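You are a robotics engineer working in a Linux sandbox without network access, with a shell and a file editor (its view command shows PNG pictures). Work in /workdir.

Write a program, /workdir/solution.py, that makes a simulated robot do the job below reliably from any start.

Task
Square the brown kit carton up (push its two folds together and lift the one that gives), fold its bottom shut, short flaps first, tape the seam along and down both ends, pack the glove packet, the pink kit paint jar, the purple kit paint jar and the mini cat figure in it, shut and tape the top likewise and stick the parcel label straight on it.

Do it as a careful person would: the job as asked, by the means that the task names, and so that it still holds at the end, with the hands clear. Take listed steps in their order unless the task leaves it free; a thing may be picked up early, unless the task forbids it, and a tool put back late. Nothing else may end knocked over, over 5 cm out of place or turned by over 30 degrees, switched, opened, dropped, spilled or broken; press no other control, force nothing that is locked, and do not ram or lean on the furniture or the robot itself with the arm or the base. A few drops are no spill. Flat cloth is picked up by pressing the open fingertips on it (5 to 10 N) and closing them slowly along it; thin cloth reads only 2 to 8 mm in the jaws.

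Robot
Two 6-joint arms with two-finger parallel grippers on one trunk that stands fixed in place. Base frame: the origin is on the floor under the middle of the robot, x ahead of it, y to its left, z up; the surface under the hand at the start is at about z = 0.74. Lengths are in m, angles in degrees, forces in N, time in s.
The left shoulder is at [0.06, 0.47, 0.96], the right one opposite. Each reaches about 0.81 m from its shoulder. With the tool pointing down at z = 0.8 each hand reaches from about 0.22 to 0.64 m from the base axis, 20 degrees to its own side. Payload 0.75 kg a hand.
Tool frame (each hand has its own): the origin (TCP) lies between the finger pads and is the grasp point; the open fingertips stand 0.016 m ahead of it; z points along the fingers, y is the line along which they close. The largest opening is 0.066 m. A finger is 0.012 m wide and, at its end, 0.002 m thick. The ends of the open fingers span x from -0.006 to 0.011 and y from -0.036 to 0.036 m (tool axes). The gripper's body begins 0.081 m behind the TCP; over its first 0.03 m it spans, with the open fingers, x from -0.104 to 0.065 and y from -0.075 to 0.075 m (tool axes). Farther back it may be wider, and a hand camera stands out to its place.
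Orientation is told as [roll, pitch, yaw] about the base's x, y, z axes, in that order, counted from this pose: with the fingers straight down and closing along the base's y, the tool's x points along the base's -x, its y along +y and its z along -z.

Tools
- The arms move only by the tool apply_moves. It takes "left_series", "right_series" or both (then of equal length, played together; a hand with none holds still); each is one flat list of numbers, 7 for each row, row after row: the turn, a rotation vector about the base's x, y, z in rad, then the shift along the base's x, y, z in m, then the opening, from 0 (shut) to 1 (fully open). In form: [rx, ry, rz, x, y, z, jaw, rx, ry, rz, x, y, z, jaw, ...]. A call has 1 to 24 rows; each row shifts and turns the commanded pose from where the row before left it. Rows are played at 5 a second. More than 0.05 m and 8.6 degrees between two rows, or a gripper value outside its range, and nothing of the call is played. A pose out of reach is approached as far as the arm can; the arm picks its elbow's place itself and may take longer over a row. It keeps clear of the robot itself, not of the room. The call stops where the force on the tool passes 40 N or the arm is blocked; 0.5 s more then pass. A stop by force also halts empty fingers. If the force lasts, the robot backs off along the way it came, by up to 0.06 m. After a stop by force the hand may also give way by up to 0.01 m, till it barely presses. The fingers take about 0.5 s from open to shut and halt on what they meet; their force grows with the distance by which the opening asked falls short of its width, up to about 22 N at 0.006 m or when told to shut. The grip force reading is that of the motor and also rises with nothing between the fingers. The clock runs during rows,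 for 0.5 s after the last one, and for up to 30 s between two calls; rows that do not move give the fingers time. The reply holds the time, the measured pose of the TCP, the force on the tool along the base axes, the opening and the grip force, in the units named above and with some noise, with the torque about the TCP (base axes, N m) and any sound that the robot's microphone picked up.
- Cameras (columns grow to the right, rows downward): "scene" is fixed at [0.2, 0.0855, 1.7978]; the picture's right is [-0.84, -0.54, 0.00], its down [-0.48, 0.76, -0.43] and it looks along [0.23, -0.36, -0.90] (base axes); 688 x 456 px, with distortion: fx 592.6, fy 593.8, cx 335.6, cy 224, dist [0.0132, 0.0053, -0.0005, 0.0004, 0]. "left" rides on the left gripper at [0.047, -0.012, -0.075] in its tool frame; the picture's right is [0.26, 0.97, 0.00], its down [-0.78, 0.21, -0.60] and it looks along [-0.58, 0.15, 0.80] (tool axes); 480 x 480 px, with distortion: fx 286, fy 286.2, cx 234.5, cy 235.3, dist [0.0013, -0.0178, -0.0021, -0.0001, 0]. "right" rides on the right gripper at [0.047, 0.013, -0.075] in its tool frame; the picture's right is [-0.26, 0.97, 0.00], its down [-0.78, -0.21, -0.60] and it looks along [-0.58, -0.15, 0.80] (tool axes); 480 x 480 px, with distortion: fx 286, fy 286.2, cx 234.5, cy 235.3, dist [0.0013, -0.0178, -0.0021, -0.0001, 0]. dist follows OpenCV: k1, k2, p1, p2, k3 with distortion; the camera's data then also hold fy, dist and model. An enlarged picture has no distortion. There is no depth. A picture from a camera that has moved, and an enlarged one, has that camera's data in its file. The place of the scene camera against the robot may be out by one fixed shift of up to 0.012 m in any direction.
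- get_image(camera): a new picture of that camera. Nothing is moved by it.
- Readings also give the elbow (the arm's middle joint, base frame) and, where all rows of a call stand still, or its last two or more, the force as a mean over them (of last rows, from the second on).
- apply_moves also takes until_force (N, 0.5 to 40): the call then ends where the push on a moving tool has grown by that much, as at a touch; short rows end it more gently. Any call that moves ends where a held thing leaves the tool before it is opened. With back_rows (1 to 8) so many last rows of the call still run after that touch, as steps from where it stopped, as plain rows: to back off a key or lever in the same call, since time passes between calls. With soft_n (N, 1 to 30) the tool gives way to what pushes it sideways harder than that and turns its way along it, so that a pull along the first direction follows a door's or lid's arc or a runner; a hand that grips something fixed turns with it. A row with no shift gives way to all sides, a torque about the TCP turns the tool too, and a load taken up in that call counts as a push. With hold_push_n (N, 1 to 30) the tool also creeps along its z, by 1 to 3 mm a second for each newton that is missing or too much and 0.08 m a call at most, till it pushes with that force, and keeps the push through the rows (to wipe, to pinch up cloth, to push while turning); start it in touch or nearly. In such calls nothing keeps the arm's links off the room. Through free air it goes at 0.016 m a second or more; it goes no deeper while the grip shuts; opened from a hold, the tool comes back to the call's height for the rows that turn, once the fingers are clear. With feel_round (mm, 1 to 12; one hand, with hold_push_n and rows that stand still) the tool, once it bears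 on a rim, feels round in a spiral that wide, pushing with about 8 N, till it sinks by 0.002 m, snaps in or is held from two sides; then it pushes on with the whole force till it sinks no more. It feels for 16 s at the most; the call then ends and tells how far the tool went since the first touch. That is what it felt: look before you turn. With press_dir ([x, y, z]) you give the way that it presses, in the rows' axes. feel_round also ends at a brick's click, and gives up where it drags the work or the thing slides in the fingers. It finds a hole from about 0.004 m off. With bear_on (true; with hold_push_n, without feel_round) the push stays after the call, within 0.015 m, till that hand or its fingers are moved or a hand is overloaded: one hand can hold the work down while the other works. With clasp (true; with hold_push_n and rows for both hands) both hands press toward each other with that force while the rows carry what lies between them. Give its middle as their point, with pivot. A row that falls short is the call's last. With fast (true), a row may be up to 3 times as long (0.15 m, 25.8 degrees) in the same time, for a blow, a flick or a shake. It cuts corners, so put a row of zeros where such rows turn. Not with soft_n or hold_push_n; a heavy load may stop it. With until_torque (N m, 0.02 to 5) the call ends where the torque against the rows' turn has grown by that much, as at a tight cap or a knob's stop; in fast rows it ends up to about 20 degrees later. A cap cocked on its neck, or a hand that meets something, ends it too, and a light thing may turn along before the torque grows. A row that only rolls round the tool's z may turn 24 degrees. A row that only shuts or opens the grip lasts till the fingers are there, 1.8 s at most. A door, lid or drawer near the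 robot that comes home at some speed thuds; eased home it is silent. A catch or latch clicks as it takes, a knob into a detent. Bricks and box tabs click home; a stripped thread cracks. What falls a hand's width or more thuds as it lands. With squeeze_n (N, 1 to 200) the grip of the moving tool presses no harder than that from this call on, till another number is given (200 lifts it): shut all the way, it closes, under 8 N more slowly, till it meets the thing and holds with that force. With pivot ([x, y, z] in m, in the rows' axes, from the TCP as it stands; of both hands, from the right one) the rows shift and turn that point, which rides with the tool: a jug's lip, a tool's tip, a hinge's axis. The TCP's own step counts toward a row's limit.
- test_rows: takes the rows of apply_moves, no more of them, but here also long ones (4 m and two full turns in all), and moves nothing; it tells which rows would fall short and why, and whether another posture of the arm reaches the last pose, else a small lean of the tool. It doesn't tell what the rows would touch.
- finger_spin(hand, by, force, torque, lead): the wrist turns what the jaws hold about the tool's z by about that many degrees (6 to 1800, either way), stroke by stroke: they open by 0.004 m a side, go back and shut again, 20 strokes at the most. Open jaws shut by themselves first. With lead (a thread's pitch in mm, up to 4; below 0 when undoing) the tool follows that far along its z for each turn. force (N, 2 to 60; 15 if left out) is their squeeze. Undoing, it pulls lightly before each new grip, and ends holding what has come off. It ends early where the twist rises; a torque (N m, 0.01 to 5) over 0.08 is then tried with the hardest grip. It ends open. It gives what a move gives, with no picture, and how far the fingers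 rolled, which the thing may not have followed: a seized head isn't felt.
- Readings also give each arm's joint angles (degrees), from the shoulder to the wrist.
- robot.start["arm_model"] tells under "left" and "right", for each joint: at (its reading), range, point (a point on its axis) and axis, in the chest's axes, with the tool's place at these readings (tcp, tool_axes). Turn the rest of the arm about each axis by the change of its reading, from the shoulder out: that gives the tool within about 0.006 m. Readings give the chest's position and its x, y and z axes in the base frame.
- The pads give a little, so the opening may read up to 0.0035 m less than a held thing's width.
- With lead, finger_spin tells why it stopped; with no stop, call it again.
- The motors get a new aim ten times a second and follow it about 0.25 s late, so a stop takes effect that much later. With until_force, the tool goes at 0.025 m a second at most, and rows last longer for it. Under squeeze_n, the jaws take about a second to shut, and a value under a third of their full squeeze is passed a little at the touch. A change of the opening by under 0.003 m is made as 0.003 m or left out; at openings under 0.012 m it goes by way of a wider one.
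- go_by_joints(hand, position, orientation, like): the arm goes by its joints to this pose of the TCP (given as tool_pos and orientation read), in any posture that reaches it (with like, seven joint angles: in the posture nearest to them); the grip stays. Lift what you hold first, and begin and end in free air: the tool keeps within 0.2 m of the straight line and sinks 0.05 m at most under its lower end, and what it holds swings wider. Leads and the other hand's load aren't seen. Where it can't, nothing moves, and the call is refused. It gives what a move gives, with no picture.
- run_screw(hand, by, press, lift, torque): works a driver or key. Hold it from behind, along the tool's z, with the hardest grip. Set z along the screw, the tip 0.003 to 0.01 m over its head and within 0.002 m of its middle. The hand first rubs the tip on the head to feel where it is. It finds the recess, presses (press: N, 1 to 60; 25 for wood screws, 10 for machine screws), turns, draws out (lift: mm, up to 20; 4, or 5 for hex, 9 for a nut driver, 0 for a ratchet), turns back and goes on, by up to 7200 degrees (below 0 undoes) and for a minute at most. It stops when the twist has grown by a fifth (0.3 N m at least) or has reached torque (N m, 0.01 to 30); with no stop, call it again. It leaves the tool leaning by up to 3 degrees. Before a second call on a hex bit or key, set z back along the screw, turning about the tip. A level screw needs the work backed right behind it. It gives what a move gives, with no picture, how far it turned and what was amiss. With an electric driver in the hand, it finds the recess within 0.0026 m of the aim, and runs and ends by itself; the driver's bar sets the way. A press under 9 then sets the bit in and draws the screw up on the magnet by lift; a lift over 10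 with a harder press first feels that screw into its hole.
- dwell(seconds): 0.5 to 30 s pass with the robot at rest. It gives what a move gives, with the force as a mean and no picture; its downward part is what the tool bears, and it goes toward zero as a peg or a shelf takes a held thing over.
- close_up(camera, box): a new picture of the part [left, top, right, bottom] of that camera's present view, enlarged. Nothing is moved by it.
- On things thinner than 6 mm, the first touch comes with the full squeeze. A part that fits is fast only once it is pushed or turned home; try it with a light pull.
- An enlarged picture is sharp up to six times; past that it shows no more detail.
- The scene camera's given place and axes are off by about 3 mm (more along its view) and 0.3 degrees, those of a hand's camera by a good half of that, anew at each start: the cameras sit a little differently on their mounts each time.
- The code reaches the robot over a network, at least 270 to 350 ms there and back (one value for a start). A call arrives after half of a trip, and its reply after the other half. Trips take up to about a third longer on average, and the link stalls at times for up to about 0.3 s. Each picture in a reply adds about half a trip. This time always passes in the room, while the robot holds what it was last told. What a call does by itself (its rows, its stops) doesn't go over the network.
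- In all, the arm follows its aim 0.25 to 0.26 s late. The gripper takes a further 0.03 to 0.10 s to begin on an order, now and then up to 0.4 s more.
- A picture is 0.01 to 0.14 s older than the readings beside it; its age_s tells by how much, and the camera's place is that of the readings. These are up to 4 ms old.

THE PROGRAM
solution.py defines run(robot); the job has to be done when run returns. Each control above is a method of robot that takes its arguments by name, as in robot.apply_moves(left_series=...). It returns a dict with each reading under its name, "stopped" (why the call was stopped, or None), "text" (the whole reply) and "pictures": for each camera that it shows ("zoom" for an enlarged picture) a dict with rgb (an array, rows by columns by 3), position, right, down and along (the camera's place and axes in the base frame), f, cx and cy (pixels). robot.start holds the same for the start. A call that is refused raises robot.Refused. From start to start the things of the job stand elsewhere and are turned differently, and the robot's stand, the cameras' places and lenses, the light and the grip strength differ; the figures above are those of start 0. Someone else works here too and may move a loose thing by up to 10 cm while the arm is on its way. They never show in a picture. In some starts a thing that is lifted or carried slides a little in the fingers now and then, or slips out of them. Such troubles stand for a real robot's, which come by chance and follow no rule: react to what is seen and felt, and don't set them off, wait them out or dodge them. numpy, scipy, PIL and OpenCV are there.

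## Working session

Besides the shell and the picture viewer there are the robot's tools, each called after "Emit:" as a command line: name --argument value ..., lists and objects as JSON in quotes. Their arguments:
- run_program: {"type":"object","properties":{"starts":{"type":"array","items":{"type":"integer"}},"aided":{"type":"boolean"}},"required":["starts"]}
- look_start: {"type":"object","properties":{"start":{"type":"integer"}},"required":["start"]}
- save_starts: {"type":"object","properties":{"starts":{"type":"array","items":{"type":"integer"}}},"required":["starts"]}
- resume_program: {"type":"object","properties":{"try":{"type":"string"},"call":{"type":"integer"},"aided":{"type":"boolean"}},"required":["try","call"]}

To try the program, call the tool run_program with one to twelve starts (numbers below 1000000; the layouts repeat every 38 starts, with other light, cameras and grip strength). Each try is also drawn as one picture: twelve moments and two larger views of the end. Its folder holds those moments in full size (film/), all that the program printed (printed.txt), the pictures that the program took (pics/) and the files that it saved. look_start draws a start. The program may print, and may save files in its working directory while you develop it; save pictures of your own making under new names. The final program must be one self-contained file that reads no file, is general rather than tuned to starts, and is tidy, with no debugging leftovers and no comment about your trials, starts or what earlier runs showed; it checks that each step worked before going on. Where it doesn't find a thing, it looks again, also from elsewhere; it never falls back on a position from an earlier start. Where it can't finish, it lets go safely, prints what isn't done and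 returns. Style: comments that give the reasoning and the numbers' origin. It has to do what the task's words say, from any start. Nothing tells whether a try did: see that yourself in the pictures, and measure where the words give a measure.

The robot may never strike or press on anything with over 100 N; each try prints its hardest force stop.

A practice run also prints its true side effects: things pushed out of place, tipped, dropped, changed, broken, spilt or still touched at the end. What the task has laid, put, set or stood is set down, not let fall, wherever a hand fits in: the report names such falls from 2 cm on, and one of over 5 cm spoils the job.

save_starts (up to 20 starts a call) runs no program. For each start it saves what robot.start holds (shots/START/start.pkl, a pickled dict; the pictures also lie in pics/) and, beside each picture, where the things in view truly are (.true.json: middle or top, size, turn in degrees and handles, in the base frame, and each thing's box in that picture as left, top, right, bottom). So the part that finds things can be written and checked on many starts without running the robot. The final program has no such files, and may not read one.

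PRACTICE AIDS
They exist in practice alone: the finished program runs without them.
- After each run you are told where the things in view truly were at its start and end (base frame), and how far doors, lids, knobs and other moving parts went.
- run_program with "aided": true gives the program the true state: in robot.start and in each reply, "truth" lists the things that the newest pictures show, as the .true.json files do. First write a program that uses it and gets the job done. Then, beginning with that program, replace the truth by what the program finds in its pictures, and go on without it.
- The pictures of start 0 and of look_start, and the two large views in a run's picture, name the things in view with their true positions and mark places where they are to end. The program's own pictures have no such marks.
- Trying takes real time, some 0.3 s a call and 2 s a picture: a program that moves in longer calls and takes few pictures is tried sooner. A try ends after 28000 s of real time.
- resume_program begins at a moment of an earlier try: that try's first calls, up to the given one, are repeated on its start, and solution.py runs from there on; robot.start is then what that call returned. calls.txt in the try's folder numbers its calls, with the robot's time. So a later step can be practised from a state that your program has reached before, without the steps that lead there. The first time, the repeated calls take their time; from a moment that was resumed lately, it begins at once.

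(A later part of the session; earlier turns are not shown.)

```bash
cd /workdir; wc -l src/*.py exp/aid.py dev/*.py; cat src/a_geom.py src/b_motion.py
```

```text
   277 src/a_geom.py
   240 src/b_motion.py
   279 src/c_vision.py
    56 src/d_carton.py
   120 src/e_eyes.py
   108 src/g_fold.py
    78 src/h_pack.py
   182 src/i_tape.py
   145 src/x_dev.py
    37 exp/aid.py
    58 dev/cal1.py
    33 dev/data.py
    22 dev/design.py
    40 dev/dry.py
    42 dev/fit1.py
    26 dev/fit2.py
    16 dev/hm.py
    28 dev/layouts.py
     4 dev/lib.py
    11 dev/mk.py
    15 dev/mont.py
    21 dev/rect.py
    14 dev/rel.py
    22 dev/s1.py
    27 dev/s2.py
    11 dev/s3.py
    11 dev/s4.py
     6 dev/s5.py
    16 dev/v1.py
    19 dev/v2.py
    16 dev/v3.py
    38 dev/v4.py
  2018 total
import re
from itertools import product

import cv2
import numpy as np
from scipy import ndimage
from scipy.optimize import least_squares
from scipy.spatial import cKDTree
from scipy.spatial.transform import Rotation

# ---------------------------------------------------------------- geometry
# Poses are 4 x 4 matrices in the base frame; lengths are in m and angles in degrees.

X, Y, Z = np.eye(3)
TABLE = 0.74
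HANDS = ('left', 'right')
DOWN = np.diag([-1.0, 1.0, -1.0])  # the tool's axes at orientation [0, 0, 0]


class Trouble(Exception):
    """A step can't go on as planned."""


def vec(*a):
    return np.array(a, float)


def norm(v):
    return float(np.linalg.norm(v))


def unit(v):
    return np.asarray(v, float) / norm(v)


def cos(a):
    return np.cos(np.radians(a))


def sin(a):
    return np.sin(np.radians(a))


def tan(a):
    return np.tan(np.radians(a))


def wrap(a, period=360):
    return (a + period / 2) % period - period / 2


def heading(v):
    return float(np.degrees(np.arctan2(v[1], v[0])))


def rot(axis, angle):
    x, y, z = unit(axis)
    k = np.array([[0, -z, y], [z, 0, -x], [-y, x, 0]])
    return np.eye(3) + sin(angle) * k + (1 - cos(angle)) * k @ k


def spin(v):
    """The rotation of a rotation vector given in degrees."""
    return rot(v, norm(v)) if norm(v) > 1e-12 else np.eye(3)


def pose(p=(0, 0, 0), R=np.eye(3)):
    T = np.eye(4)
    T[:3, :3], T[:3, 3] = R, p
    return T


def inv(T):
    return pose(-T[:3, :3].T @ T[:3, 3], T[:3, :3].T)


def at(T, p):
    return np.asarray(p, float) @ T[:3, :3].T + T[:3, 3]


def shifted(T, d):
    return pose(T[:3, 3] + d, T[:3, :3])


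def turned(T, axis, angle, about=None):
    about = T[:3, 3] if about is None else np.asarray(about, float)
    R = rot(axis, angle)
    return pose(about + R @ (T[:3, 3] - about), R @ T[:3, :3])


def tool(p, z, y):
    """The tool at p with its fingers along z, closing as nearly along y as that allows."""
    z = unit(z)
    y = unit(y - z * (z @ y))
    return pose(p, np.column_stack([np.cross(y, z), y, z]))


def fingers(tip, z, y):
    """The same for the point between the fingertips, which is 16 mm ahead of the TCP."""
    T = tool(tip, z, y)
    return shifted(T, -T[:3, :3] @ vec(0.003, 0, 0.016))


def turn_between(A, B):
    """The rotation vector, in rad about the base's axes, that takes pose A to pose B."""
    return Rotation.from_matrix(B[:3, :3] @ A[:3, :3].T).as_rotvec()


def between(A, B, share):
    R = spin(share * np.degrees(turn_between(A, B))) @ A[:3, :3]
    return pose(A[:3, 3] + share * (B[:3, 3] - A[:3, 3]), R)


# ---------------------------------------------------------------- the arms
# Link lengths and joint ranges are those of robot.start["arm_model"]. Its third joint is
# fixed, which leaves six; the left arm is the mirror image of the right one.

SHOULDER = {'left': vec(0.06, 0.47, 0.96), 'right': vec(0.06, -0.47, 0.96)}
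MIRROR = {'left': vec(-1, 1, 1, -1, 1, -1), 'right': np.ones(6)}
UPPER_ARM, FOREARM, HAND = np.hypot(0.3, 0.06), 0.3, 0.2
CRANK = np.degrees(np.arctan2(0.06, 0.3))
LOWEST = vec(-175, -104, 2, -175, -105, -175)
HIGHEST = vec(175, 70, 178, 175, 126, 175)


def links(side, q):
    """The tool's pose, the elbow, the wrist and the six joint axes at the joint angles q."""
    q = q * MIRROR[side]
    waist = rot(Z, q[0])
    elbow = SHOULDER[side] + waist @ rot(Y, q[1] + CRANK)[:, 2] * UPPER_ARM
    fore = waist @ rot(Y, q[1] + q[2])
    wrist = elbow + fore[:, 2] * FOREARM
    rolled = fore @ rot(Z, q[3])
    R = rolled @ rot(Y, q[4]) @ rot(Z, q[5])
    axes = np.array([Z, waist[:, 1], waist[:, 1], fore[:, 2], rolled[:, 1], R[:, 2]])
    return pose(wrist + R[:, 2] * HAND, R), elbow, wrist, axes * MIRROR[side][:, None]


def fk(side, q):
    return links(side, q)[0]


def ik(side, T):
    """The joint angles for the tool pose T, or None. The wrist is always bent the same way,
    since rows can't take it through its straight pose."""
    w = T[:3, 3] - HAND * T[:3, 2] - SHOULDER[side]
    c = (w @ w - UPPER_ARM ** 2 - FOREARM ** 2) / (2 * UPPER_ARM * FOREARM)
    if abs(c) > 1:
        return None
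    bend = np.degrees(np.arccos(c))
    lean = heading([w[2], np.hypot(w[0], w[1])]) - heading([UPPER_ARM + FOREARM * c, FOREARM * sin(bend)])
    M = (rot(Z, heading(w)) @ rot(Y, lean + bend)).T @ T[:3, :3]
    wrist = heading(M[:, 2]), np.degrees(np.arccos(np.clip(M[2, 2], -1, 1))), heading([-M[2, 0], M[2, 1]])
    q = vec(heading(w), lean - CRANK, bend + CRANK, *wrist) * MIRROR[side]
    return q if (q >= LOWEST).all() and (q <= HIGHEST).all() else None


# ---------------------------------------------------------------- room to move
# The hand is taken as points on a few solids, measured in the scene camera's pictures and
# checked against the gripper's given size. Everything else is taken as boxes.


def solid(near, far, step=0.009):
    """Points on the skin between two rectangles (z, x from, x to, y from, y to) across the tool."""
    points = []
    count = int(abs(near[0] - far[0]) / step) + 2
    for k, (z, x0, x1, y0, y1) in enumerate(np.linspace(near, far, count)):
        xs, ys = (np.linspace(a, b, int(abs(b - a) / step) + 2) for a, b in ((x0, x1), (y0, y1)))
        points += [(x, y, z) for x in xs for y in ys if k in (0, count - 1) or x in (x0, x1) or y in (y0, y1)]
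    return np.array(points)


FINGER = np.vstack([solid((0.016, -0.0015, 0.008, 0, 0.002), (-0.04, -0.023, 0.022, 0, 0.022)),
                    solid((-0.048, -0.023, 0.022, 0, 0.023), (-0.081, -0.022, 0.014, 0, 0.028), 0.014)])
PALM = np.vstack([solid((-0.081, -0.028, 0.01, -0.075, 0.075), (-0.106, -0.028, 0.01, -0.075, 0.075), 0.012),
                  solid((-0.083, -0.035, 0.02, -0.03, 0.03), (-0.2, -0.025, 0.025, -0.03, 0.03), 0.018),
                  solid((-0.097, -0.104, -0.075, -0.022, 0.022), (-0.135, -0.095, -0.03, -0.022, 0.022), 0.014)])
LENS = solid((-0.072, 0.043, 0.06, 0.005, 0.024), (-0.092, 0.04, 0.065, 0.005, 0.024), 0.01)
LINK_RADIUS = 0.045


def hand_points(side, width):
    """The gripper in the tool's frame, with the fingers that far apart."""
    finger = FINGER + Y * width / 2
    return np.vstack([finger, finger * vec(1, -1, 1), PALM, LENS * vec(1, 1 if side == 'right' else -1, 1)])


def link_points(side, q):
    """Points along the middle of the upper arm and the forearm."""
    _, elbow, wrist, _ = links(side, q)
    return np.vstack([np.linspace(SHOULDER[side], elbow, 7), np.linspace(elbow, wrist, 10)])


def gap(points, boxes):
    """The least distance from the points to boxes given as (pose, size); below 0 inside one."""
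    least = 0.1
    middle = points.mean(0)
    spread = np.sqrt(((points - middle) ** 2).sum(1).max())
    for T, size in boxes:
        half = np.asarray(size) / 2
        if (np.abs((middle - T[:3, 3]) @ T[:3, :3]) - half).max() - spread < least:
            d = np.abs((points - T[:3, 3]) @ T[:3, :3]) - half
            d = d[d.max(1) < max(least, 0)]
            if len(d):
                least = min(least, (np.linalg.norm(np.maximum(d, 0), axis=1) + np.minimum(d.max(1), 0)).min())
    return least


def slack(side, q):
    """How far an arm is from stretching, from its joints' ends and from a straight wrist, where
    it would have to whirl. One degree counts as 2 mm."""
    stretch = norm(links(side, q)[2] - SHOULDER[side])
    return min(0.595 - stretch, 0.002 * min(np.minimum(q - LOWEST, HIGHEST - q).min(), q[4] - 8))


# The table, the arms' platform at its farthest, and the leaflet that leans behind the work.
FURNITURE = [(pose((0.7, 0, TABLE - 0.1)), (1.0, 3.0, 0.2)), (pose((-0.02, 0, 0.635)), (0.48, 1.3, 0.4)),
             (pose((0.78, -0.2, 0.86), rot(Y, 15)), (0.14, 0.5, 0.3))]


class Room:
    """What one arm has to keep clear of: the furniture, some boxes and the other arm."""

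    def __init__(self, arm, other, boxes, width, beside=None):
        self.arm, self.boxes = arm, FURNITURE + list(boxes)
        self.points = np.vstack([hand_points(arm.side, width), arm.load])
        track = [other.aim] if beside is None else [other.joints_for(T) for T in beside]
        points = np.vstack([hand_points(other.side, other.width), other.load])
        self.hand = cKDTree(np.vstack([at(other.true_pose(q), points) for q in track]))
        self.limb = cKDTree(np.vstack([link_points(other.side, q + other.zero) for q in track]))

    def clearance(self, q):
        points = at(self.arm.true_pose(q), self.points)
        limb = link_points(self.arm.side, q + self.arm.zero)
        near = lambda tree, some: tree.query(some, distance_upper_bound=0.15)[0].min()
        # Both arms may be out of place, so they keep 8 mm more from each other than from things.
        arms = min(near(self.hand, points[::4]), near(self.limb, limb) - 2 * LINK_RADIUS,
                   min(near(self.limb, points[::4]), near(self.hand, limb)) - LINK_RADIUS) - 0.008
        return min(arms, gap(points, self.boxes), gap(limb[4:], self.boxes) - LINK_RADIUS)

    def route(self, start, goal):
        """Joint angles to pass on the way, found by growing a random tree from either end."""
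        ends = [(q, self.clearance(q)) for q in (start, goal)]

        def free(a, b):
            count = int(np.abs(b - a).max() / 2.5) + 2
            for k in sorted(range(1, count + 1), key=lambda k: -(k & -k)):
                q = a + (b - a) * k / count
                # 25 mm in the open, less where the way begins or ends close to something.
                need = min([0.025] + [had - 0.003 + 0.001 * np.abs(q - end).max() for end, had in ends])
                if self.clearance(q) < need:
                    return False
            return True

        if free(start, goal):
            return [goal]
        random = np.random.default_rng(0)
        trees = [[start]], [[goal]]
        for n in range(400):
            scatter = min(6 + n / 4, 35)
            via = start + (goal - start) * random.uniform(-0.1, 1.1)
            via = via + scatter * (random.normal(size=6) * vec(0.6, 0.6, 0.6, 1, 1, 1) - vec(0, 0.6, 0, 0, 0, 0))
            via = np.clip(via, np.maximum(LOWEST, vec(-175, -80, 20, -175, 12, -175)), HIGHEST - 5)
            if self.clearance(via) < 0.025:
                continue
            joined = []
            for tree in trees:
                nearest = sorted(tree[1:], key=lambda way: np.abs(way[-1] - via).sum())[:2]
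                joined.append(next((way for way in tree[:1] + nearest if free(way[-1], via)), None))
            if all(way is not None for way in joined):
                return joined[0][1:] + [via] + joined[1][::-1]
            for tree, way in zip(trees, joined):
                if way is not None:
                    tree.append(way + [via])
        raise Trouble(f'the {self.arm.side} hand finds no free way')


# ---------------------------------------------------------------- moving
# A soft joint rests short of its command by its friction and sags under the arm's weight.
# Both are added to the command beforehand. The figures, in degrees, are fits of commanded
# against read joint angles; the sag's are per metre of lever of the elbow, wrist and TCP.

FRICTION = vec(0.2, 1.03, 0.48, 0.32, 0.26, 0.27)
SAG = np.array([[0, 0, 0], [1.66, 0.88, 1.53], [0, 1.55, -0.48], [0, 0, 3.25], [0, 0, 0.9], [0, 0, 0]])
OPENING = 0.066
HOME = {'left': tool((0.28, 0.27, 1.03), -Z, rot(Z, -30) @ Y), 'right': tool((0.28, -0.42, 1.03), -Z, Y)}


class Arm:
    def __init__(self, side, reading):
        self.side = side
        self.zero = np.zeros(6)  # true minus read joint angles
        self.base = np.eye(4)  # takes the shoulder from its nominal place to its true one
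        self.bias = np.zeros(6)  # tracking error that friction and sag don't explain
        self.way = np.zeros(6)  # the way each joint last moved, -1 to 1
        self.jaw = 1.0
        self.load = np.zeros((0, 3))  # points on what the hand holds, in the tool's frame
        self.read(reading)
        self.restart()

    def read(self, reading):
        get = lambda name: np.array(reading[self.side + '_' + name], float)
        R = Rotation.from_euler('xyz', get('orientation'), degrees=True).as_matrix() @ DOWN
        self.read_pose = pose(get('tool_pos'), R)
        self.q = np.delete(get('joint angles'), 2)
        self.force = get('wrist_force')
        self.width = float(get('grip_width'))

    def restart(self):
        """After a stop the robot's own aim lies where the tool is."""
        self.sent, self.aim = self.read_pose, self.q

    def true_pose(self, q):
        return self.base @ fk(self.side, q + self.zero)

    @property
    def tcp(self):
        return self.true_pose(self.q)

    @property
    def goal(self):
        return self.true_pose(self.aim)

    @property
    def lag(self):
        """How far the tool is held off its goal; the joints make about 1 N of each mm."""
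        return self.tcp[:3, 3] - self.goal[:3, 3]

    def joints_for(self, T):
        q = ik(self.side, inv(self.base) @ T)
        return None if q is None else q - self.zero

    def sag(self, q):
        T, elbow, wrist, axes = links(self.side, q)
        pivots = np.array([SHOULDER[self.side]] * 2 + [elbow] + [wrist] * 3)
        levers = [-np.cross(axes, p - pivots)[:, 2] for p in (elbow, wrist, T[:3, 3])]
        return (SAG * np.transpose(levers)).sum(1)

    def command(self, q):
        """The pose to ask for so that the joints go on from their last aim to q."""
        self.way = np.clip(self.way + (q - self.aim) / 0.15, -1, 1)
        self.aim = q
        return fk(self.side, q + FRICTION * self.way - self.sag(q) - self.bias)


class Body:
    def __init__(self, robot):
        self.robot = robot
        self.heard = []
        self.arms = {side: Arm(side, robot.start) for side in HANDS}
        self.left, self.right = self.arms['left'], self.arms['right']

    def call(self, name, **arguments):
        reply = getattr(self.robot, name)(**arguments)
        self.heard += re.findall('rip|snap|thud', ' '.join(re.findall('heard:.*', reply['text'])))
        if 'left_tool_pos' in reply:
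            for arm in self.arms.values():
                arm.read(reply)
        return reply

    def play(self, tracks, jaws=None, rest=0, **options):
        """Plays lists of joint angles, one row each, and tells whether they ran to their end."""
        for side, jaw in (jaws or {}).items():
            self.arms[side].jaw = float(np.clip(jaw / OPENING, 0, 1))
        arms = [self.arms[side] for side in HANDS if side in tracks or side in (jaws or {})]
        count = max([len(track) for track in tracks.values()] + [1])
        rows = []
        for i in range(count):
            poses = [arm.command(tracks[arm.side][i]) if arm.side in tracks else arm.sent for arm in arms]
            steps = [np.r_[turn_between(arm.sent, T), T[:3, 3] - arm.sent[:3, 3]] for arm, T in zip(arms, poses)]
            parts = int(max(max(norm(s[:3]) / 0.148, norm(s[3:]) / 0.049) for s in steps)) + 1
            rows += [[s / parts for s in steps]] * parts
            for arm, T in zip(arms, poses):
                arm.sent = T
        rows += [[np.zeros(6)] * len(arms)] * rest
        for first in range(0, len(rows), 24):
            series = {arm.side + '_series': [float(a) for row in rows[first:first + 24] for a in (*row[k], arm.jaw)]
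                      for k, arm in enumerate(arms)}
            reply = self.call('apply_moves', **series, **options)
            if reply['stopped'] or 'out of reach' in reply['text']:
                for arm in arms:
                    arm.restart()
                    if not reply['stopped']:  # the rows ended early, but the aim still bears the arm
                        arm.sent = arm.command(arm.q)
                return False
        return True

    def move(self, paths, speed=0.15, turn=35, **options):
        """Moves the tools in step along straight lines through the poses of their paths."""
        paths = {side: [path] if isinstance(path, np.ndarray) else path for side, path in paths.items()}
        last = {side: self.arms[side].goal for side in paths}
        tracks = {side: [self.arms[side].aim] for side in paths}
        for poses in zip(*paths.values()):
            ends = dict(zip(paths, poses))
            seconds = max(max(norm(T[:3, 3] - last[side][:3, 3]) / speed,
                              np.degrees(norm(turn_between(last[side], T))) / turn) for side, T in ends.items())
            count = max(1, int(np.ceil(5 * seconds - 0.01)))
            for side, T in ends.items():
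                for i in range(count):
                    q = self.arms[side].joints_for(between(last[side], T, (i + 1) / count))
                    if q is None or np.abs(q - tracks[side][-1]).max() > 60:
                        raise Trouble(f'the {side} hand cannot reach {np.round(T[:3, 3], 2)}')
                    tracks[side].append(q)
            last = ends
        return self.play({side: track[1:] for side, track in tracks.items()}, **options)

    def swing(self, side, stations, **options):
        """Moves by straight lines in joint space."""
        track = [self.arms[side].aim]
        self.arms[side].bias = np.zeros(6)  # it holds for one posture only
        for q in stations:
            way = [fk(side, p) for p in np.linspace(track[-1], q, 9)]
            length = max(norm(B[:3, 3] - A[:3, 3]) / 0.042 for A, B in zip(way, way[1:]))
            turn = max(norm(turn_between(A, B)) / 0.135 for A, B in zip(way, way[1:]))
            count = int(max(8 * length, 8 * turn, np.abs(q - track[-1]).max() / 10)) + 1
            track += list(np.linspace(track[-1], q, count + 1)[1:])
        return self.play({side: track[1:]}, **options)

    def room(self, side, boxes, width=None, beside=None):
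        arm, other = (self.left, self.right) if side == 'left' else (self.right, self.left)
        return Room(arm, other, boxes, arm.width if width is None else width, beside)

    def travel(self, side, T, boxes, width=None):
        """Takes a hand through free air to T, round these boxes, and sets its opening on the way."""
        arm = self.arms[side]
        goal = arm.joints_for(T)
        if goal is None:
            raise Trouble(f'the {side} hand cannot reach {np.round(T[:3, 3], 2)}')
        stations = self.room(side, boxes, max(arm.width, width or 0)).route(arm.aim, goal)
        return self.swing(side, stations, jaws=None if width is None else {side: width})

    def rate(self, side, paths, boxes, width=0.0, beside=None, enough=0.03):
        """The room and reach left by the best of these paths, each a list of poses, and its index."""
        arm, room = self.arms[side], self.room(side, boxes, width, beside)
        ranked = []
        for index, path in enumerate(paths):
            track = [arm.joints_for(T) for T in path]
            if all(q is not None for q in track) and np.abs(np.diff(track, axis=0)).max(initial=0) < 90:
                reach = min(slack(side, q + arm.zero) for q in track)
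                # Among paths with equal room, those that are easily reached come first.
                bonus = 0.1 * min(reach, 0.06) - 2e-5 * np.abs(track[0] - arm.aim).sum()
                ranked.append((min(reach, enough), bonus, index, track))
        best, choice = -1, (-1, None)
        for score, bonus, index, track in sorted(ranked, key=lambda r: -r[0] - r[1]):
            for q in track[::-1]:
                if score + bonus > best:
                    score = min(score, room.clearance(q))
            if score + bonus > best:
                best, choice = score + bonus, (score, index)
        return choice

    def best(self, side, make, options, boxes, width=0.0, beside=None):
        """The option for which make gives the path with the most room."""
        options = list(options)
        room, index = self.rate(side, [make(*option) for option in options], boxes, width, beside)
        if room < 0:
            raise Trouble(f'the {side} hand has no room at {np.round(make(*options[0])[-1][:3, 3], 2)}')
        return options[index]

    def jump(self, side, q):
        """Goes by the robot's own planner, if that agrees; it also makes the aim known exactly."""
        arm = self.arms[side]
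        before = arm.aim
        T = arm.command(q)
        angles = Rotation.from_matrix(T[:3, :3] @ DOWN).as_euler('xyz', degrees=True)
        try:
            self.call('go_by_joints', hand=side, position=T[:3, 3].tolist(), orientation=angles.tolist(),
                      like=np.insert(q, 2, 0).tolist())
        except self.robot.Refused:
            arm.aim = before
            return False
        arm.sent = T
        return True

    def settle(self, *sides, within=0.002, tries=3):
        """Takes out what is left of the tracking error. The tools have to be free of contact."""
        for _ in range(tries):
            arms = [self.arms[side] for side in sides]
            arms = [arm for arm in arms if norm(arm.lag) > within or norm(turn_between(arm.tcp, arm.goal)) > 0.02]
            if not arms:
                return
            for arm in arms:
                error = arm.q - arm.aim
                off = np.abs(error) > 0.12
                arm.bias = np.clip(arm.bias + off * error * np.where(error * arm.way < 0, 1, 0.7), -4, 4)
                arm.way = np.where(off, -np.sign(error), arm.way)
            self.play({arm.side: [arm.aim] for arm in arms})

    def trace(self, paths, most=0.012, speed=0.05):
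        """Follows paths under a light load: each step adds what the tool fell short by in the
        one before, up to a limit, so that the force stays small where something is in the way."""
        extra = {side: np.zeros(3) for side in paths}
        for poses in zip(*paths.values()):
            if not self.move({side: shifted(T, extra[side]) for side, T in zip(paths, poses)}, speed=speed):
                return False
            for side, T in zip(paths, poses):
                extra[side] = extra[side] + 0.8 * (T[:3, 3] - self.arms[side].tcp[:3, 3])
                extra[side] *= min(1, most / max(norm(extra[side]), 1e-9))
        return True

    def grip(self, side, width, **options):
        return self.play({}, jaws={side: width}, **options)

    def shift(self, side, by, **options):
        return self.move({side: shifted(self.arms[side].goal, by)}, **options)

    def lower(self, sides, step, most=0.045):
        """Lowers what the hands hold in small steps until the table bears it."""
        arms = [self.arms[side] for side in sides]
        hanging = np.mean([arm.lag[2] for arm in arms])
        for _ in range(int(most / step)):
            self.move({arm.side: shifted(arm.goal, -step * Z) for arm in arms})
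            # Friction alone can hold a joint back by some 4 mm at the tool.
            if np.mean([arm.lag[2] for arm in arms]) - hanging > 0.0055:
                return
```

```bash
cd /workdir; cat src/c_vision.py src/d_carton.py
```

```text
# ---------------------------------------------------------------- cameras


def nudge(p, about=np.zeros(3)):
    """A small correction: a shift p[:3] in mm and a turn p[3:] in degrees about a point."""
    R = spin(p[3:])
    return pose(p[:3] / 1000 + about - R @ about, R)


def camera_pose(picture):
    axes = np.column_stack([picture[name] for name in ('right', 'down', 'along')])
    return pose(picture['position'], Rotation.from_matrix(axes).as_matrix())


class View:
    """A picture freed of distortion, with the camera's pose as the robot gave it."""

    def __init__(self, picture):
        f = picture['f']
        self.K = np.array([[f, 0, picture['cx']], [0, picture.get('fy', f), picture['cy']], [0, 0, 1]])
        rgb = np.asarray(picture['rgb'], np.float32)
        if picture.get('dist') is not None:
            rgb = cv2.undistort(rgb, self.K, np.array(picture['dist'], float))
        self.rgb = rgb
        self.given = self.T = camera_pose(picture)
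        self.side = self.q = None  # the hand that carries the camera, and its arm's joint angles
        self.free = np.ones(rgb.shape[:2], np.float32)  # 0 where the robot hides the room
        self.colours = self.light = self.scale = None
        self.tints = {}

    def pixels(self, points, T=None):
        local = at(inv(self.T if T is None else T), points)
        return (local[..., :2] / np.maximum(local[..., 2:], 0.005)) * np.diag(self.K)[:2] + self.K[:2, 2]

    def rays(self, pixels):
        xy = (np.asarray(pixels, float) - self.K[:2, 2]) / np.diag(self.K)[:2]
        return np.concatenate([xy, np.ones(xy.shape[:-1] + (1,))], -1) @ self.T[:3, :3].T

    def on_level(self, pixels, z):
        rays = self.rays(pixels)
        return self.T[:3, 3] + rays * ((z - self.T[2, 3]) / rays[..., 2:])

    def hide(self, points, margin=6):
        """Marks the convex hull of these points as hidden."""
        hull = cv2.convexHull(np.clip(self.pixels(points), -3000, 3000).astype(np.int32))
        cv2.fillConvexPoly(self.free, hull, 0)
        cv2.polylines(self.free, [hull], True, 0, 2 * margin)

    def hide_balls(self, points, radius):
        depths = at(inv(self.T), points)[:, 2]
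        for pixel, depth in zip(np.clip(self.pixels(points), -3000, 3000).astype(int).tolist(), depths):
            if depth > radius + 0.01:
                cv2.circle(self.free, pixel, int(self.K[0, 0] * radius / depth) + 1, 0, -1)

    def look_up(self, image, points):
        """The image's values at these points, and how well each is seen, from 0 to 1."""
        pixels = self.pixels(points)
        return sample(image, pixels), sample(self.free, pixels)

    def balance(self):
        """Gives the colours as logarithms, relative to the grey table: brightness, red against
        green and blue against green. That takes out each camera's exposure and colour cast."""
        logs = np.log(cv2.GaussianBlur(self.rgb, (0, 0), 0.7) + 6) @ np.float32([[1 / 3, 1, 0], [1 / 3, -1, -1], [1 / 3, 0, 1]])
        values, seen = self.look_up(logs, grid(TABLE)[::2, ::2])
        values = values[seen > 0.99] if (seen > 0.99).sum() > 50 else logs.reshape(-1, 3)
        grey = values[(np.abs(values[:, 1] - 0.02) < 0.16) & (np.abs(values[:, 2] + 0.06) < 0.16) & (values[:, 0] > 3.9)]
        self.colours = logs - np.median(grey if len(grey) > 20 else values, 0)
        self.light = self.colours[..., 0].copy()
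        self.scale = self.K[0, 0] / max(self.T[2, 3] - TABLE, 0.15) / 1.2  # pixels to a metre, roughly


def grid(z):
    """Points 4 mm apart on a level over the table, as far as the hands reach."""
    x, y = np.meshgrid(np.arange(0.2, 0.76, 0.004), np.arange(-0.84, 0.5, 0.004), indexing='ij')
    return np.stack([x, y, np.full_like(x, z)], -1)


def sample(image, pixels):
    """The image's values at pixels given as a table; 0 beyond its border."""
    pixels = np.asarray(pixels, np.float32)
    return cv2.remap(image, pixels[..., 0], pixels[..., 1], cv2.INTER_LINEAR)


def finger_points(width):
    """The corners of each finger in the tool's frame: a thin triangle, 12 mm wide at its end."""
    return [np.array([[x, sign * (width / 2 + y), z] for z, xs, ys in ((0.016, (-0.006, 0.008), (0, 0.003)),
                                                                       (-0.06, (-0.024, 0.024), (0, 0.022)))
                      for x in xs for y in ys]) for sign in (-1, 1)]


def edge_points(edges, step=0.008):
    """Points along edges (from, to), each with a second point that gives the edge's direction."""
    rows = []
    for a, b in edges:
        a, b = np.asarray(a, float), np.asarray(b, float)
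        count = max(2, int(norm(b - a) / step))
        rows += [(p, p + 0.002 * unit(b - a)) for p in a + np.outer((np.arange(count) + 0.5) / count, b - a)]
    return np.array(rows)


def find_steps(view, image, points, reach, least):
    """Looks across each edge, within reach pixels, for where the image falls most steeply.

    Seen from the camera, an edge runs with its bright side on the left. Gives which points had
    such a step, the pixels where it lies and the edges' normals in the picture."""
    here, ahead = view.pixels(points[:, 0]), view.pixels(points[:, 1])
    along = (ahead - here) / np.maximum(np.linalg.norm(ahead - here, axis=1, keepdims=True), 1e-9)
    normal = np.column_stack([-along[:, 1], along[:, 0]])
    offsets = np.arange(-reach - 2, reach + 2.1, 0.5)
    line = here[:, None] + offsets[None, :, None] * normal[:, None]
    profile = np.mean([sample(image, line + k * along[:, None]) for k in (-1.5, 0, 1.5)], 0)
    profile = ndimage.gaussian_filter1d(profile, 1.5, axis=1)
    free = ndimage.minimum_filter1d(sample(view.free, line), 9, axis=1)[:, 3:-3] > 0.99
    fall = np.where(free, profile[:, :-6] - profile[:, 6:], 0)
    best = np.argmax(fall[:, 1:-1] * (1 - 0.3 * (offsets[4:-4] / reach) ** 2), axis=1) + 1
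    a, b, c = (fall[np.arange(len(best)), best + k] for k in (-1, 0, 1))
    found = (b > least) & (b >= a) & (b >= c) & (a > 0) & (c > 0) & free[:, free.shape[1] // 2]
    offset = offsets[3:-3][best] + 0.25 * (a - c) / np.minimum(a - 2 * b + c, -1e-9)
    return found, here + offset[:, None] * normal, normal


# Hue (the angle of blue against red, both taken against green), its tolerance, and the
# strength from which it counts in full; measured on the things themselves.
HUES = {'brown': (-55, 22, 0.27), 'pink': (28, 14, 0.35), 'purple': (61, 14, 0.35), 'blue': (145, 22, 0.45),
        'red': (-3, 12, 0.6), 'orange': (-56, 18, 0.75)}


def tint(view, name):
    """How much each pixel is of that colour, from 0 to 1."""
    if name not in view.tints:
        light, red, blue = np.moveaxis(view.colours, -1, 0)
        strength = np.hypot(red, blue)
        if name == 'light':
            image = np.clip(0.6 + light, 0, 1) * np.clip(2 - strength / 0.2, 0, 1)
        elif name == 'relief':  # grey with shading, as opposed to the even table
            slope = np.hypot(*np.gradient(cv2.GaussianBlur(light, (0, 0), view.scale / 2000))) * view.scale / 1000
            image = cv2.GaussianBlur(np.clip(slope / 0.03 - 0.3, 0, 1) * (strength < 0.16) * view.free, (0, 0), view.scale / 200)
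        else:
            hue, tolerance, full = HUES[name]
            off = wrap(np.degrees(np.arctan2(blue, red)) - hue) / tolerance
            image = np.clip((strength / full - 0.2) / 0.8, 0, 1) * np.exp(-off ** 4) * np.clip((light + 1.6) / 0.5, 0, 1)
        view.tints[name] = image.astype(np.float32)
    return view.tints[name]


# A pattern is a list of level patches: (colour, weight, points in the thing's frame).


def rectangle(x0, x1, y0, y1, z, step=0.003):
    xs, ys = (a + (b - a) * (np.arange(n) + 0.5) / n
              for a, b, n in ((a, b, int((b - a) / step) + 1) for a, b in ((x0, x1), (y0, y1))))
    return np.array([(x, y, z) for x in xs for y in ys])


def border(x0, x1, y0, y1, z, width, step=0.003):
    """A band round a rectangle, or within its edge if the width is negative."""
    grow, shrink = max(width, 0), max(-width, 0)
    a0, a1, b0, b1 = x0 - grow, x1 + grow, y0 - grow, y1 + grow
    x0, x1, y0, y1 = x0 + shrink, x1 - shrink, y0 + shrink, y1 - shrink
    return np.vstack([rectangle(*part, z, step) for part in
                      ((a0, x0, b0, b1), (x1, a1, b0, b1), (x0, x1, b0, y0), (x0, x1, y1, b1))])


def ring(inner, outer, z, step=0.0015):
    points = rectangle(-outer, outer, -outer, outer, z, step)
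    radius = np.hypot(points[:, 0], points[:, 1])
    return points[(radius >= inner) & (radius < outer)]


def likeness(views, pattern, T):
    """How well the pictures show the pattern at T, up to about 1, and what share of it they see."""
    total, least = 0, 1
    for colour, weight, points in pattern:
        looks = np.array([view.look_up(tint(view, colour), at(T, points)[None]) for view in views])[:, :, 0]
        seen = looks[:, 1].sum(0)
        total += weight * (looks[:, 0] * looks[:, 1]).sum() / (seen.sum() + 0.02 * len(points))
        least = min(least, np.minimum(seen, 1).mean())
    return total, least


def climb(score, steps, rounds=5):
    """The best offsets near 0 for a score, by trying steps that are halved in each round."""
    p, best = np.zeros(len(steps)), score(np.zeros(len(steps)))
    for step in np.outer(0.5 ** np.arange(rounds), steps):
        for _ in range(8):
            before = best
            for change in np.vstack([np.diag(step), -np.diag(step)]):
                trial = score(p + change)
                if trial > best:
                    p, best = p + change, trial
            if best == before:
                break
    return p


def slid(T, p):
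    """T moved on the table by p[:2] and turned about its own upright axis by p[2]."""
    return pose(T[:3, 3] + vec(p[0], p[1], 0), rot(Z, p[2]) @ T[:3, :3])


def refine(score, T, turn, rounds=5):
    return slid(T, climb(lambda p: score(slid(T, p)), (0.004, 0.004, turn), rounds))


def plan(views, colour, z):
    """That colour's share at each point of the grid, over all the views that see the point."""
    points = grid(z)
    looks = np.array([view.look_up(tint(view, colour), points) for view in views])
    return ((looks[:, 0] * looks[:, 1]).sum(0) / (looks[:, 1].sum(0) + 0.3)).astype(np.float32)


def search(views, pattern, height, yaws, allowed):
    """The pose, among the allowed points of the grid, at which the pattern shows best. Paint
    splashes and prints fall apart here, since the views agree only at a patch's true height."""
    plans = [plan(views, colour, height + points[0, 2]) for colour, _, points in pattern]
    best = -np.inf, None
    for yaw in yaws:
        score = 0
        for shares, (_, weight, points) in zip(plans, pattern):
            cells = np.round((points @ rot(Z, yaw).T)[:, :2] / 0.004).astype(int)
            half = np.abs(cells).max()
            kernel = np.zeros((2 * half + 1,) * 2, np.float32)
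            np.add.at(kernel, tuple((cells + half).T), weight / len(points))
            score = score + cv2.filter2D(shares, -1, kernel, borderType=cv2.BORDER_CONSTANT)
        score = np.where(allowed, score, -9)
        if score.max() > best[0]:
            best = score.max(), pose(grid(height).reshape(-1, 3)[score.argmax()], rot(Z, yaw))
    return best[1]


def draw_figure(balls, points, sight):
    """A white figure made of ellipsoids (middle, half axes), as seen along lines through these
    points: its brightness against the table under light from above, and where it is."""
    local, way = (points[..., None, :] - balls[:, 0]) / balls[:, 1], sight / balls[:, 1]
    a, b, c = (way ** 2).sum(1), (local * way).sum(-1), (local ** 2).sum(-1) - 1
    root = b * b - a * c
    near = np.where(root > 0, (np.sqrt(np.abs(root)) - b) / a, -9)
    first = near.argmax(-1)
    hit = points + near.max(-1)[..., None] * sight
    normal = (hit - balls[first, 0]) / balls[first, 1] ** 2
    foot = (balls[:, 0, 2] - balls[:, 1, 2]).min()
    ground = points + sight * ((foot - points[..., 2:]) / sight[2])
    shadow = np.exp(-(ground[..., :2] ** 2).sum(-1) / 0.025 ** 2)
    inside = near.max(-1) > -9
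    light = 0.2 * normal[..., 2] / np.linalg.norm(normal, axis=-1) + 6 * hit[..., 2] - 0.2  # fitted to close-ups
    return np.where(inside, light, -0.6 * shadow).astype(np.float32), inside


def detail(image):
    return cv2.GaussianBlur(image, (0, 0), 0.7) - cv2.GaussianBlur(image, (0, 0), 2.5)


def match_figure(views, balls, middle, yaws, span=0.016):
    """The pose near that middle at which a drawing of the figure correlates best with the views."""
    step, half = 0.00125, 40
    reach = half + int(span / step)
    x, y = np.mgrid[-reach:reach + 1, -reach:reach + 1] * step
    level = np.stack([x, y, 0 * x], -1)
    core = level[reach - half:reach + half + 1, reach - half:reach + half + 1]
    scores, total = np.zeros((len(yaws), *np.subtract(x.shape, 2 * half))), 0.15
    for view in views:
        sight = view.T[:3, 3] - middle
        light, free = view.look_up(view.light, middle + level)
        if unit(sight)[2] < 0.6 or free[reach - 24:reach + 25, reach - 24:reach + 25].mean() < 0.8:
            continue
        weight = min(view.K[0, 0] / norm(sight) / 1000, 1.5) ** 2
        total += weight
        light = detail(light)
        for k, yaw in enumerate(yaws):
            drawing, inside = draw_figure(balls, core @ rot(Z, yaw), unit(sight) @ rot(Z, yaw))
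            drawing = detail(drawing)
            mask = cv2.dilate(inside.astype(np.float32), np.ones((3, 3)), iterations=4)
            add = lambda image, kernel: cv2.matchTemplate(image * free, kernel * mask, cv2.TM_CCORR)
            floor = 0.0003 * mask.sum()  # the pictures' grain
            scores[k] += weight * add(light, drawing) / np.sqrt((add(light ** 2, 1) + floor) * (add(1, drawing ** 2) + floor))
    k, i, j = np.unravel_index(scores.argmax(), scores.shape)
    return scores.max() / total, pose(middle + level[i + half, j + half], rot(Z, yaws[k]))


# ---------------------------------------------------------------- the carton
# Sizes between the creases, which lie on the inner faces of the board.

LENGTH, WIDTH, HEIGHT, FLAP, BOARD = 0.22, 0.15, 0.102, 0.076, 0.0035
SIDES = {'near': (X, LENGTH, WIDTH), 'far': (-X, LENGTH, WIDTH), 'left': (-Y, WIDTH, LENGTH), 'right': (Y, WIDTH, LENGTH)}

# The flat carton's frame lies on the table in the middle of the fold that gives way last, with x
# toward the other fold and y toward the top flaps. Its outline was fitted to close-ups.
FLAT_LENGTH, FLAT_HALF, FLAT_TOP = LENGTH + WIDTH, 0.1265, 0.0122
FLAT = [('brown', 0.5, rectangle(0.02, FLAT_LENGTH - 0.02, -0.105, 0.105, 0.01, 0.02)),
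        ('brown', 0.5, border(0.002, FLAT_LENGTH - 0.002, -0.125, 0.125, 0.01, -0.012, 0.006)),
        ('brown', -0.6, border(0.002, FLAT_LENGTH - 0.002, -0.125, 0.125, 0.01, 0.012, 0.006))]


def flat_edges():
    """The edges of the four uppermost flaps; those on the short wall slope up to the slot."""
    edges = []
    for sign in (-1, 1):
        for x0, x1, half, z0, z1 in ((0.0033, WIDTH - 0.0033, 0.123, 0.007, FLAT_TOP),
                                     (WIDTH + 0.0033, FLAT_LENGTH - 0.0033, FLAT_HALF, FLAT_TOP, FLAT_TOP)):
            corners = [vec(x, sign * y, z) for x, y, z in ((x1, 0.057, z1), (x1, half, z1), (x0, half, z0), (x0, 0.057, z0))]
            corners = corners[::sign]
            edges += zip(corners, corners[1:])
    return edge_points(edges)


class Box:
    """The carton as it stands. Its frame lies in the middle between the creases of the long
    upper flaps; x runs along the seam, from the far end to the near one, and z is up."""

    def __init__(self, frame):
        self.frame = frame
        self.flaps = dict.fromkeys(SIDES, 0.0)  # 0 is upright, 90 is shut

    def hinge(self, name, angle):
        """A flap's frame: x along its crease, y out of its outer face, z to its free edge."""
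        out, span, _ = SIDES[name]
        along = np.cross(out, Z)
        # The short flaps are creased one board lower, so that the long ones lie on them.
        middle = out * span / 2 - Z * (BOARD if span == LENGTH else 0)
        return self.frame @ pose(middle, rot(along, angle) @ np.column_stack([along, out, Z]))

    def on_flap(self, name, angle, radius, along=0.0, off=0.0):
        return at(self.hinge(name, angle), (along, BOARD + off, radius))

    def parts(self, without=()):
        """The walls and flaps as boxes, for the check of room."""
        boxes = []
        for name, (_, _, breadth) in SIDES.items():
            boxes.append((self.hinge(name, 0) @ pose((0, BOARD / 2, -0.09)), (breadth, BOARD, 0.18)))
            if name not in without:
                middle = pose((0, BOARD / 2, FLAP / 2))
                boxes.append((self.hinge(name, self.flaps[name]) @ middle, (breadth - 2 * BOARD, BOARD, FLAP)))
        return boxes
```

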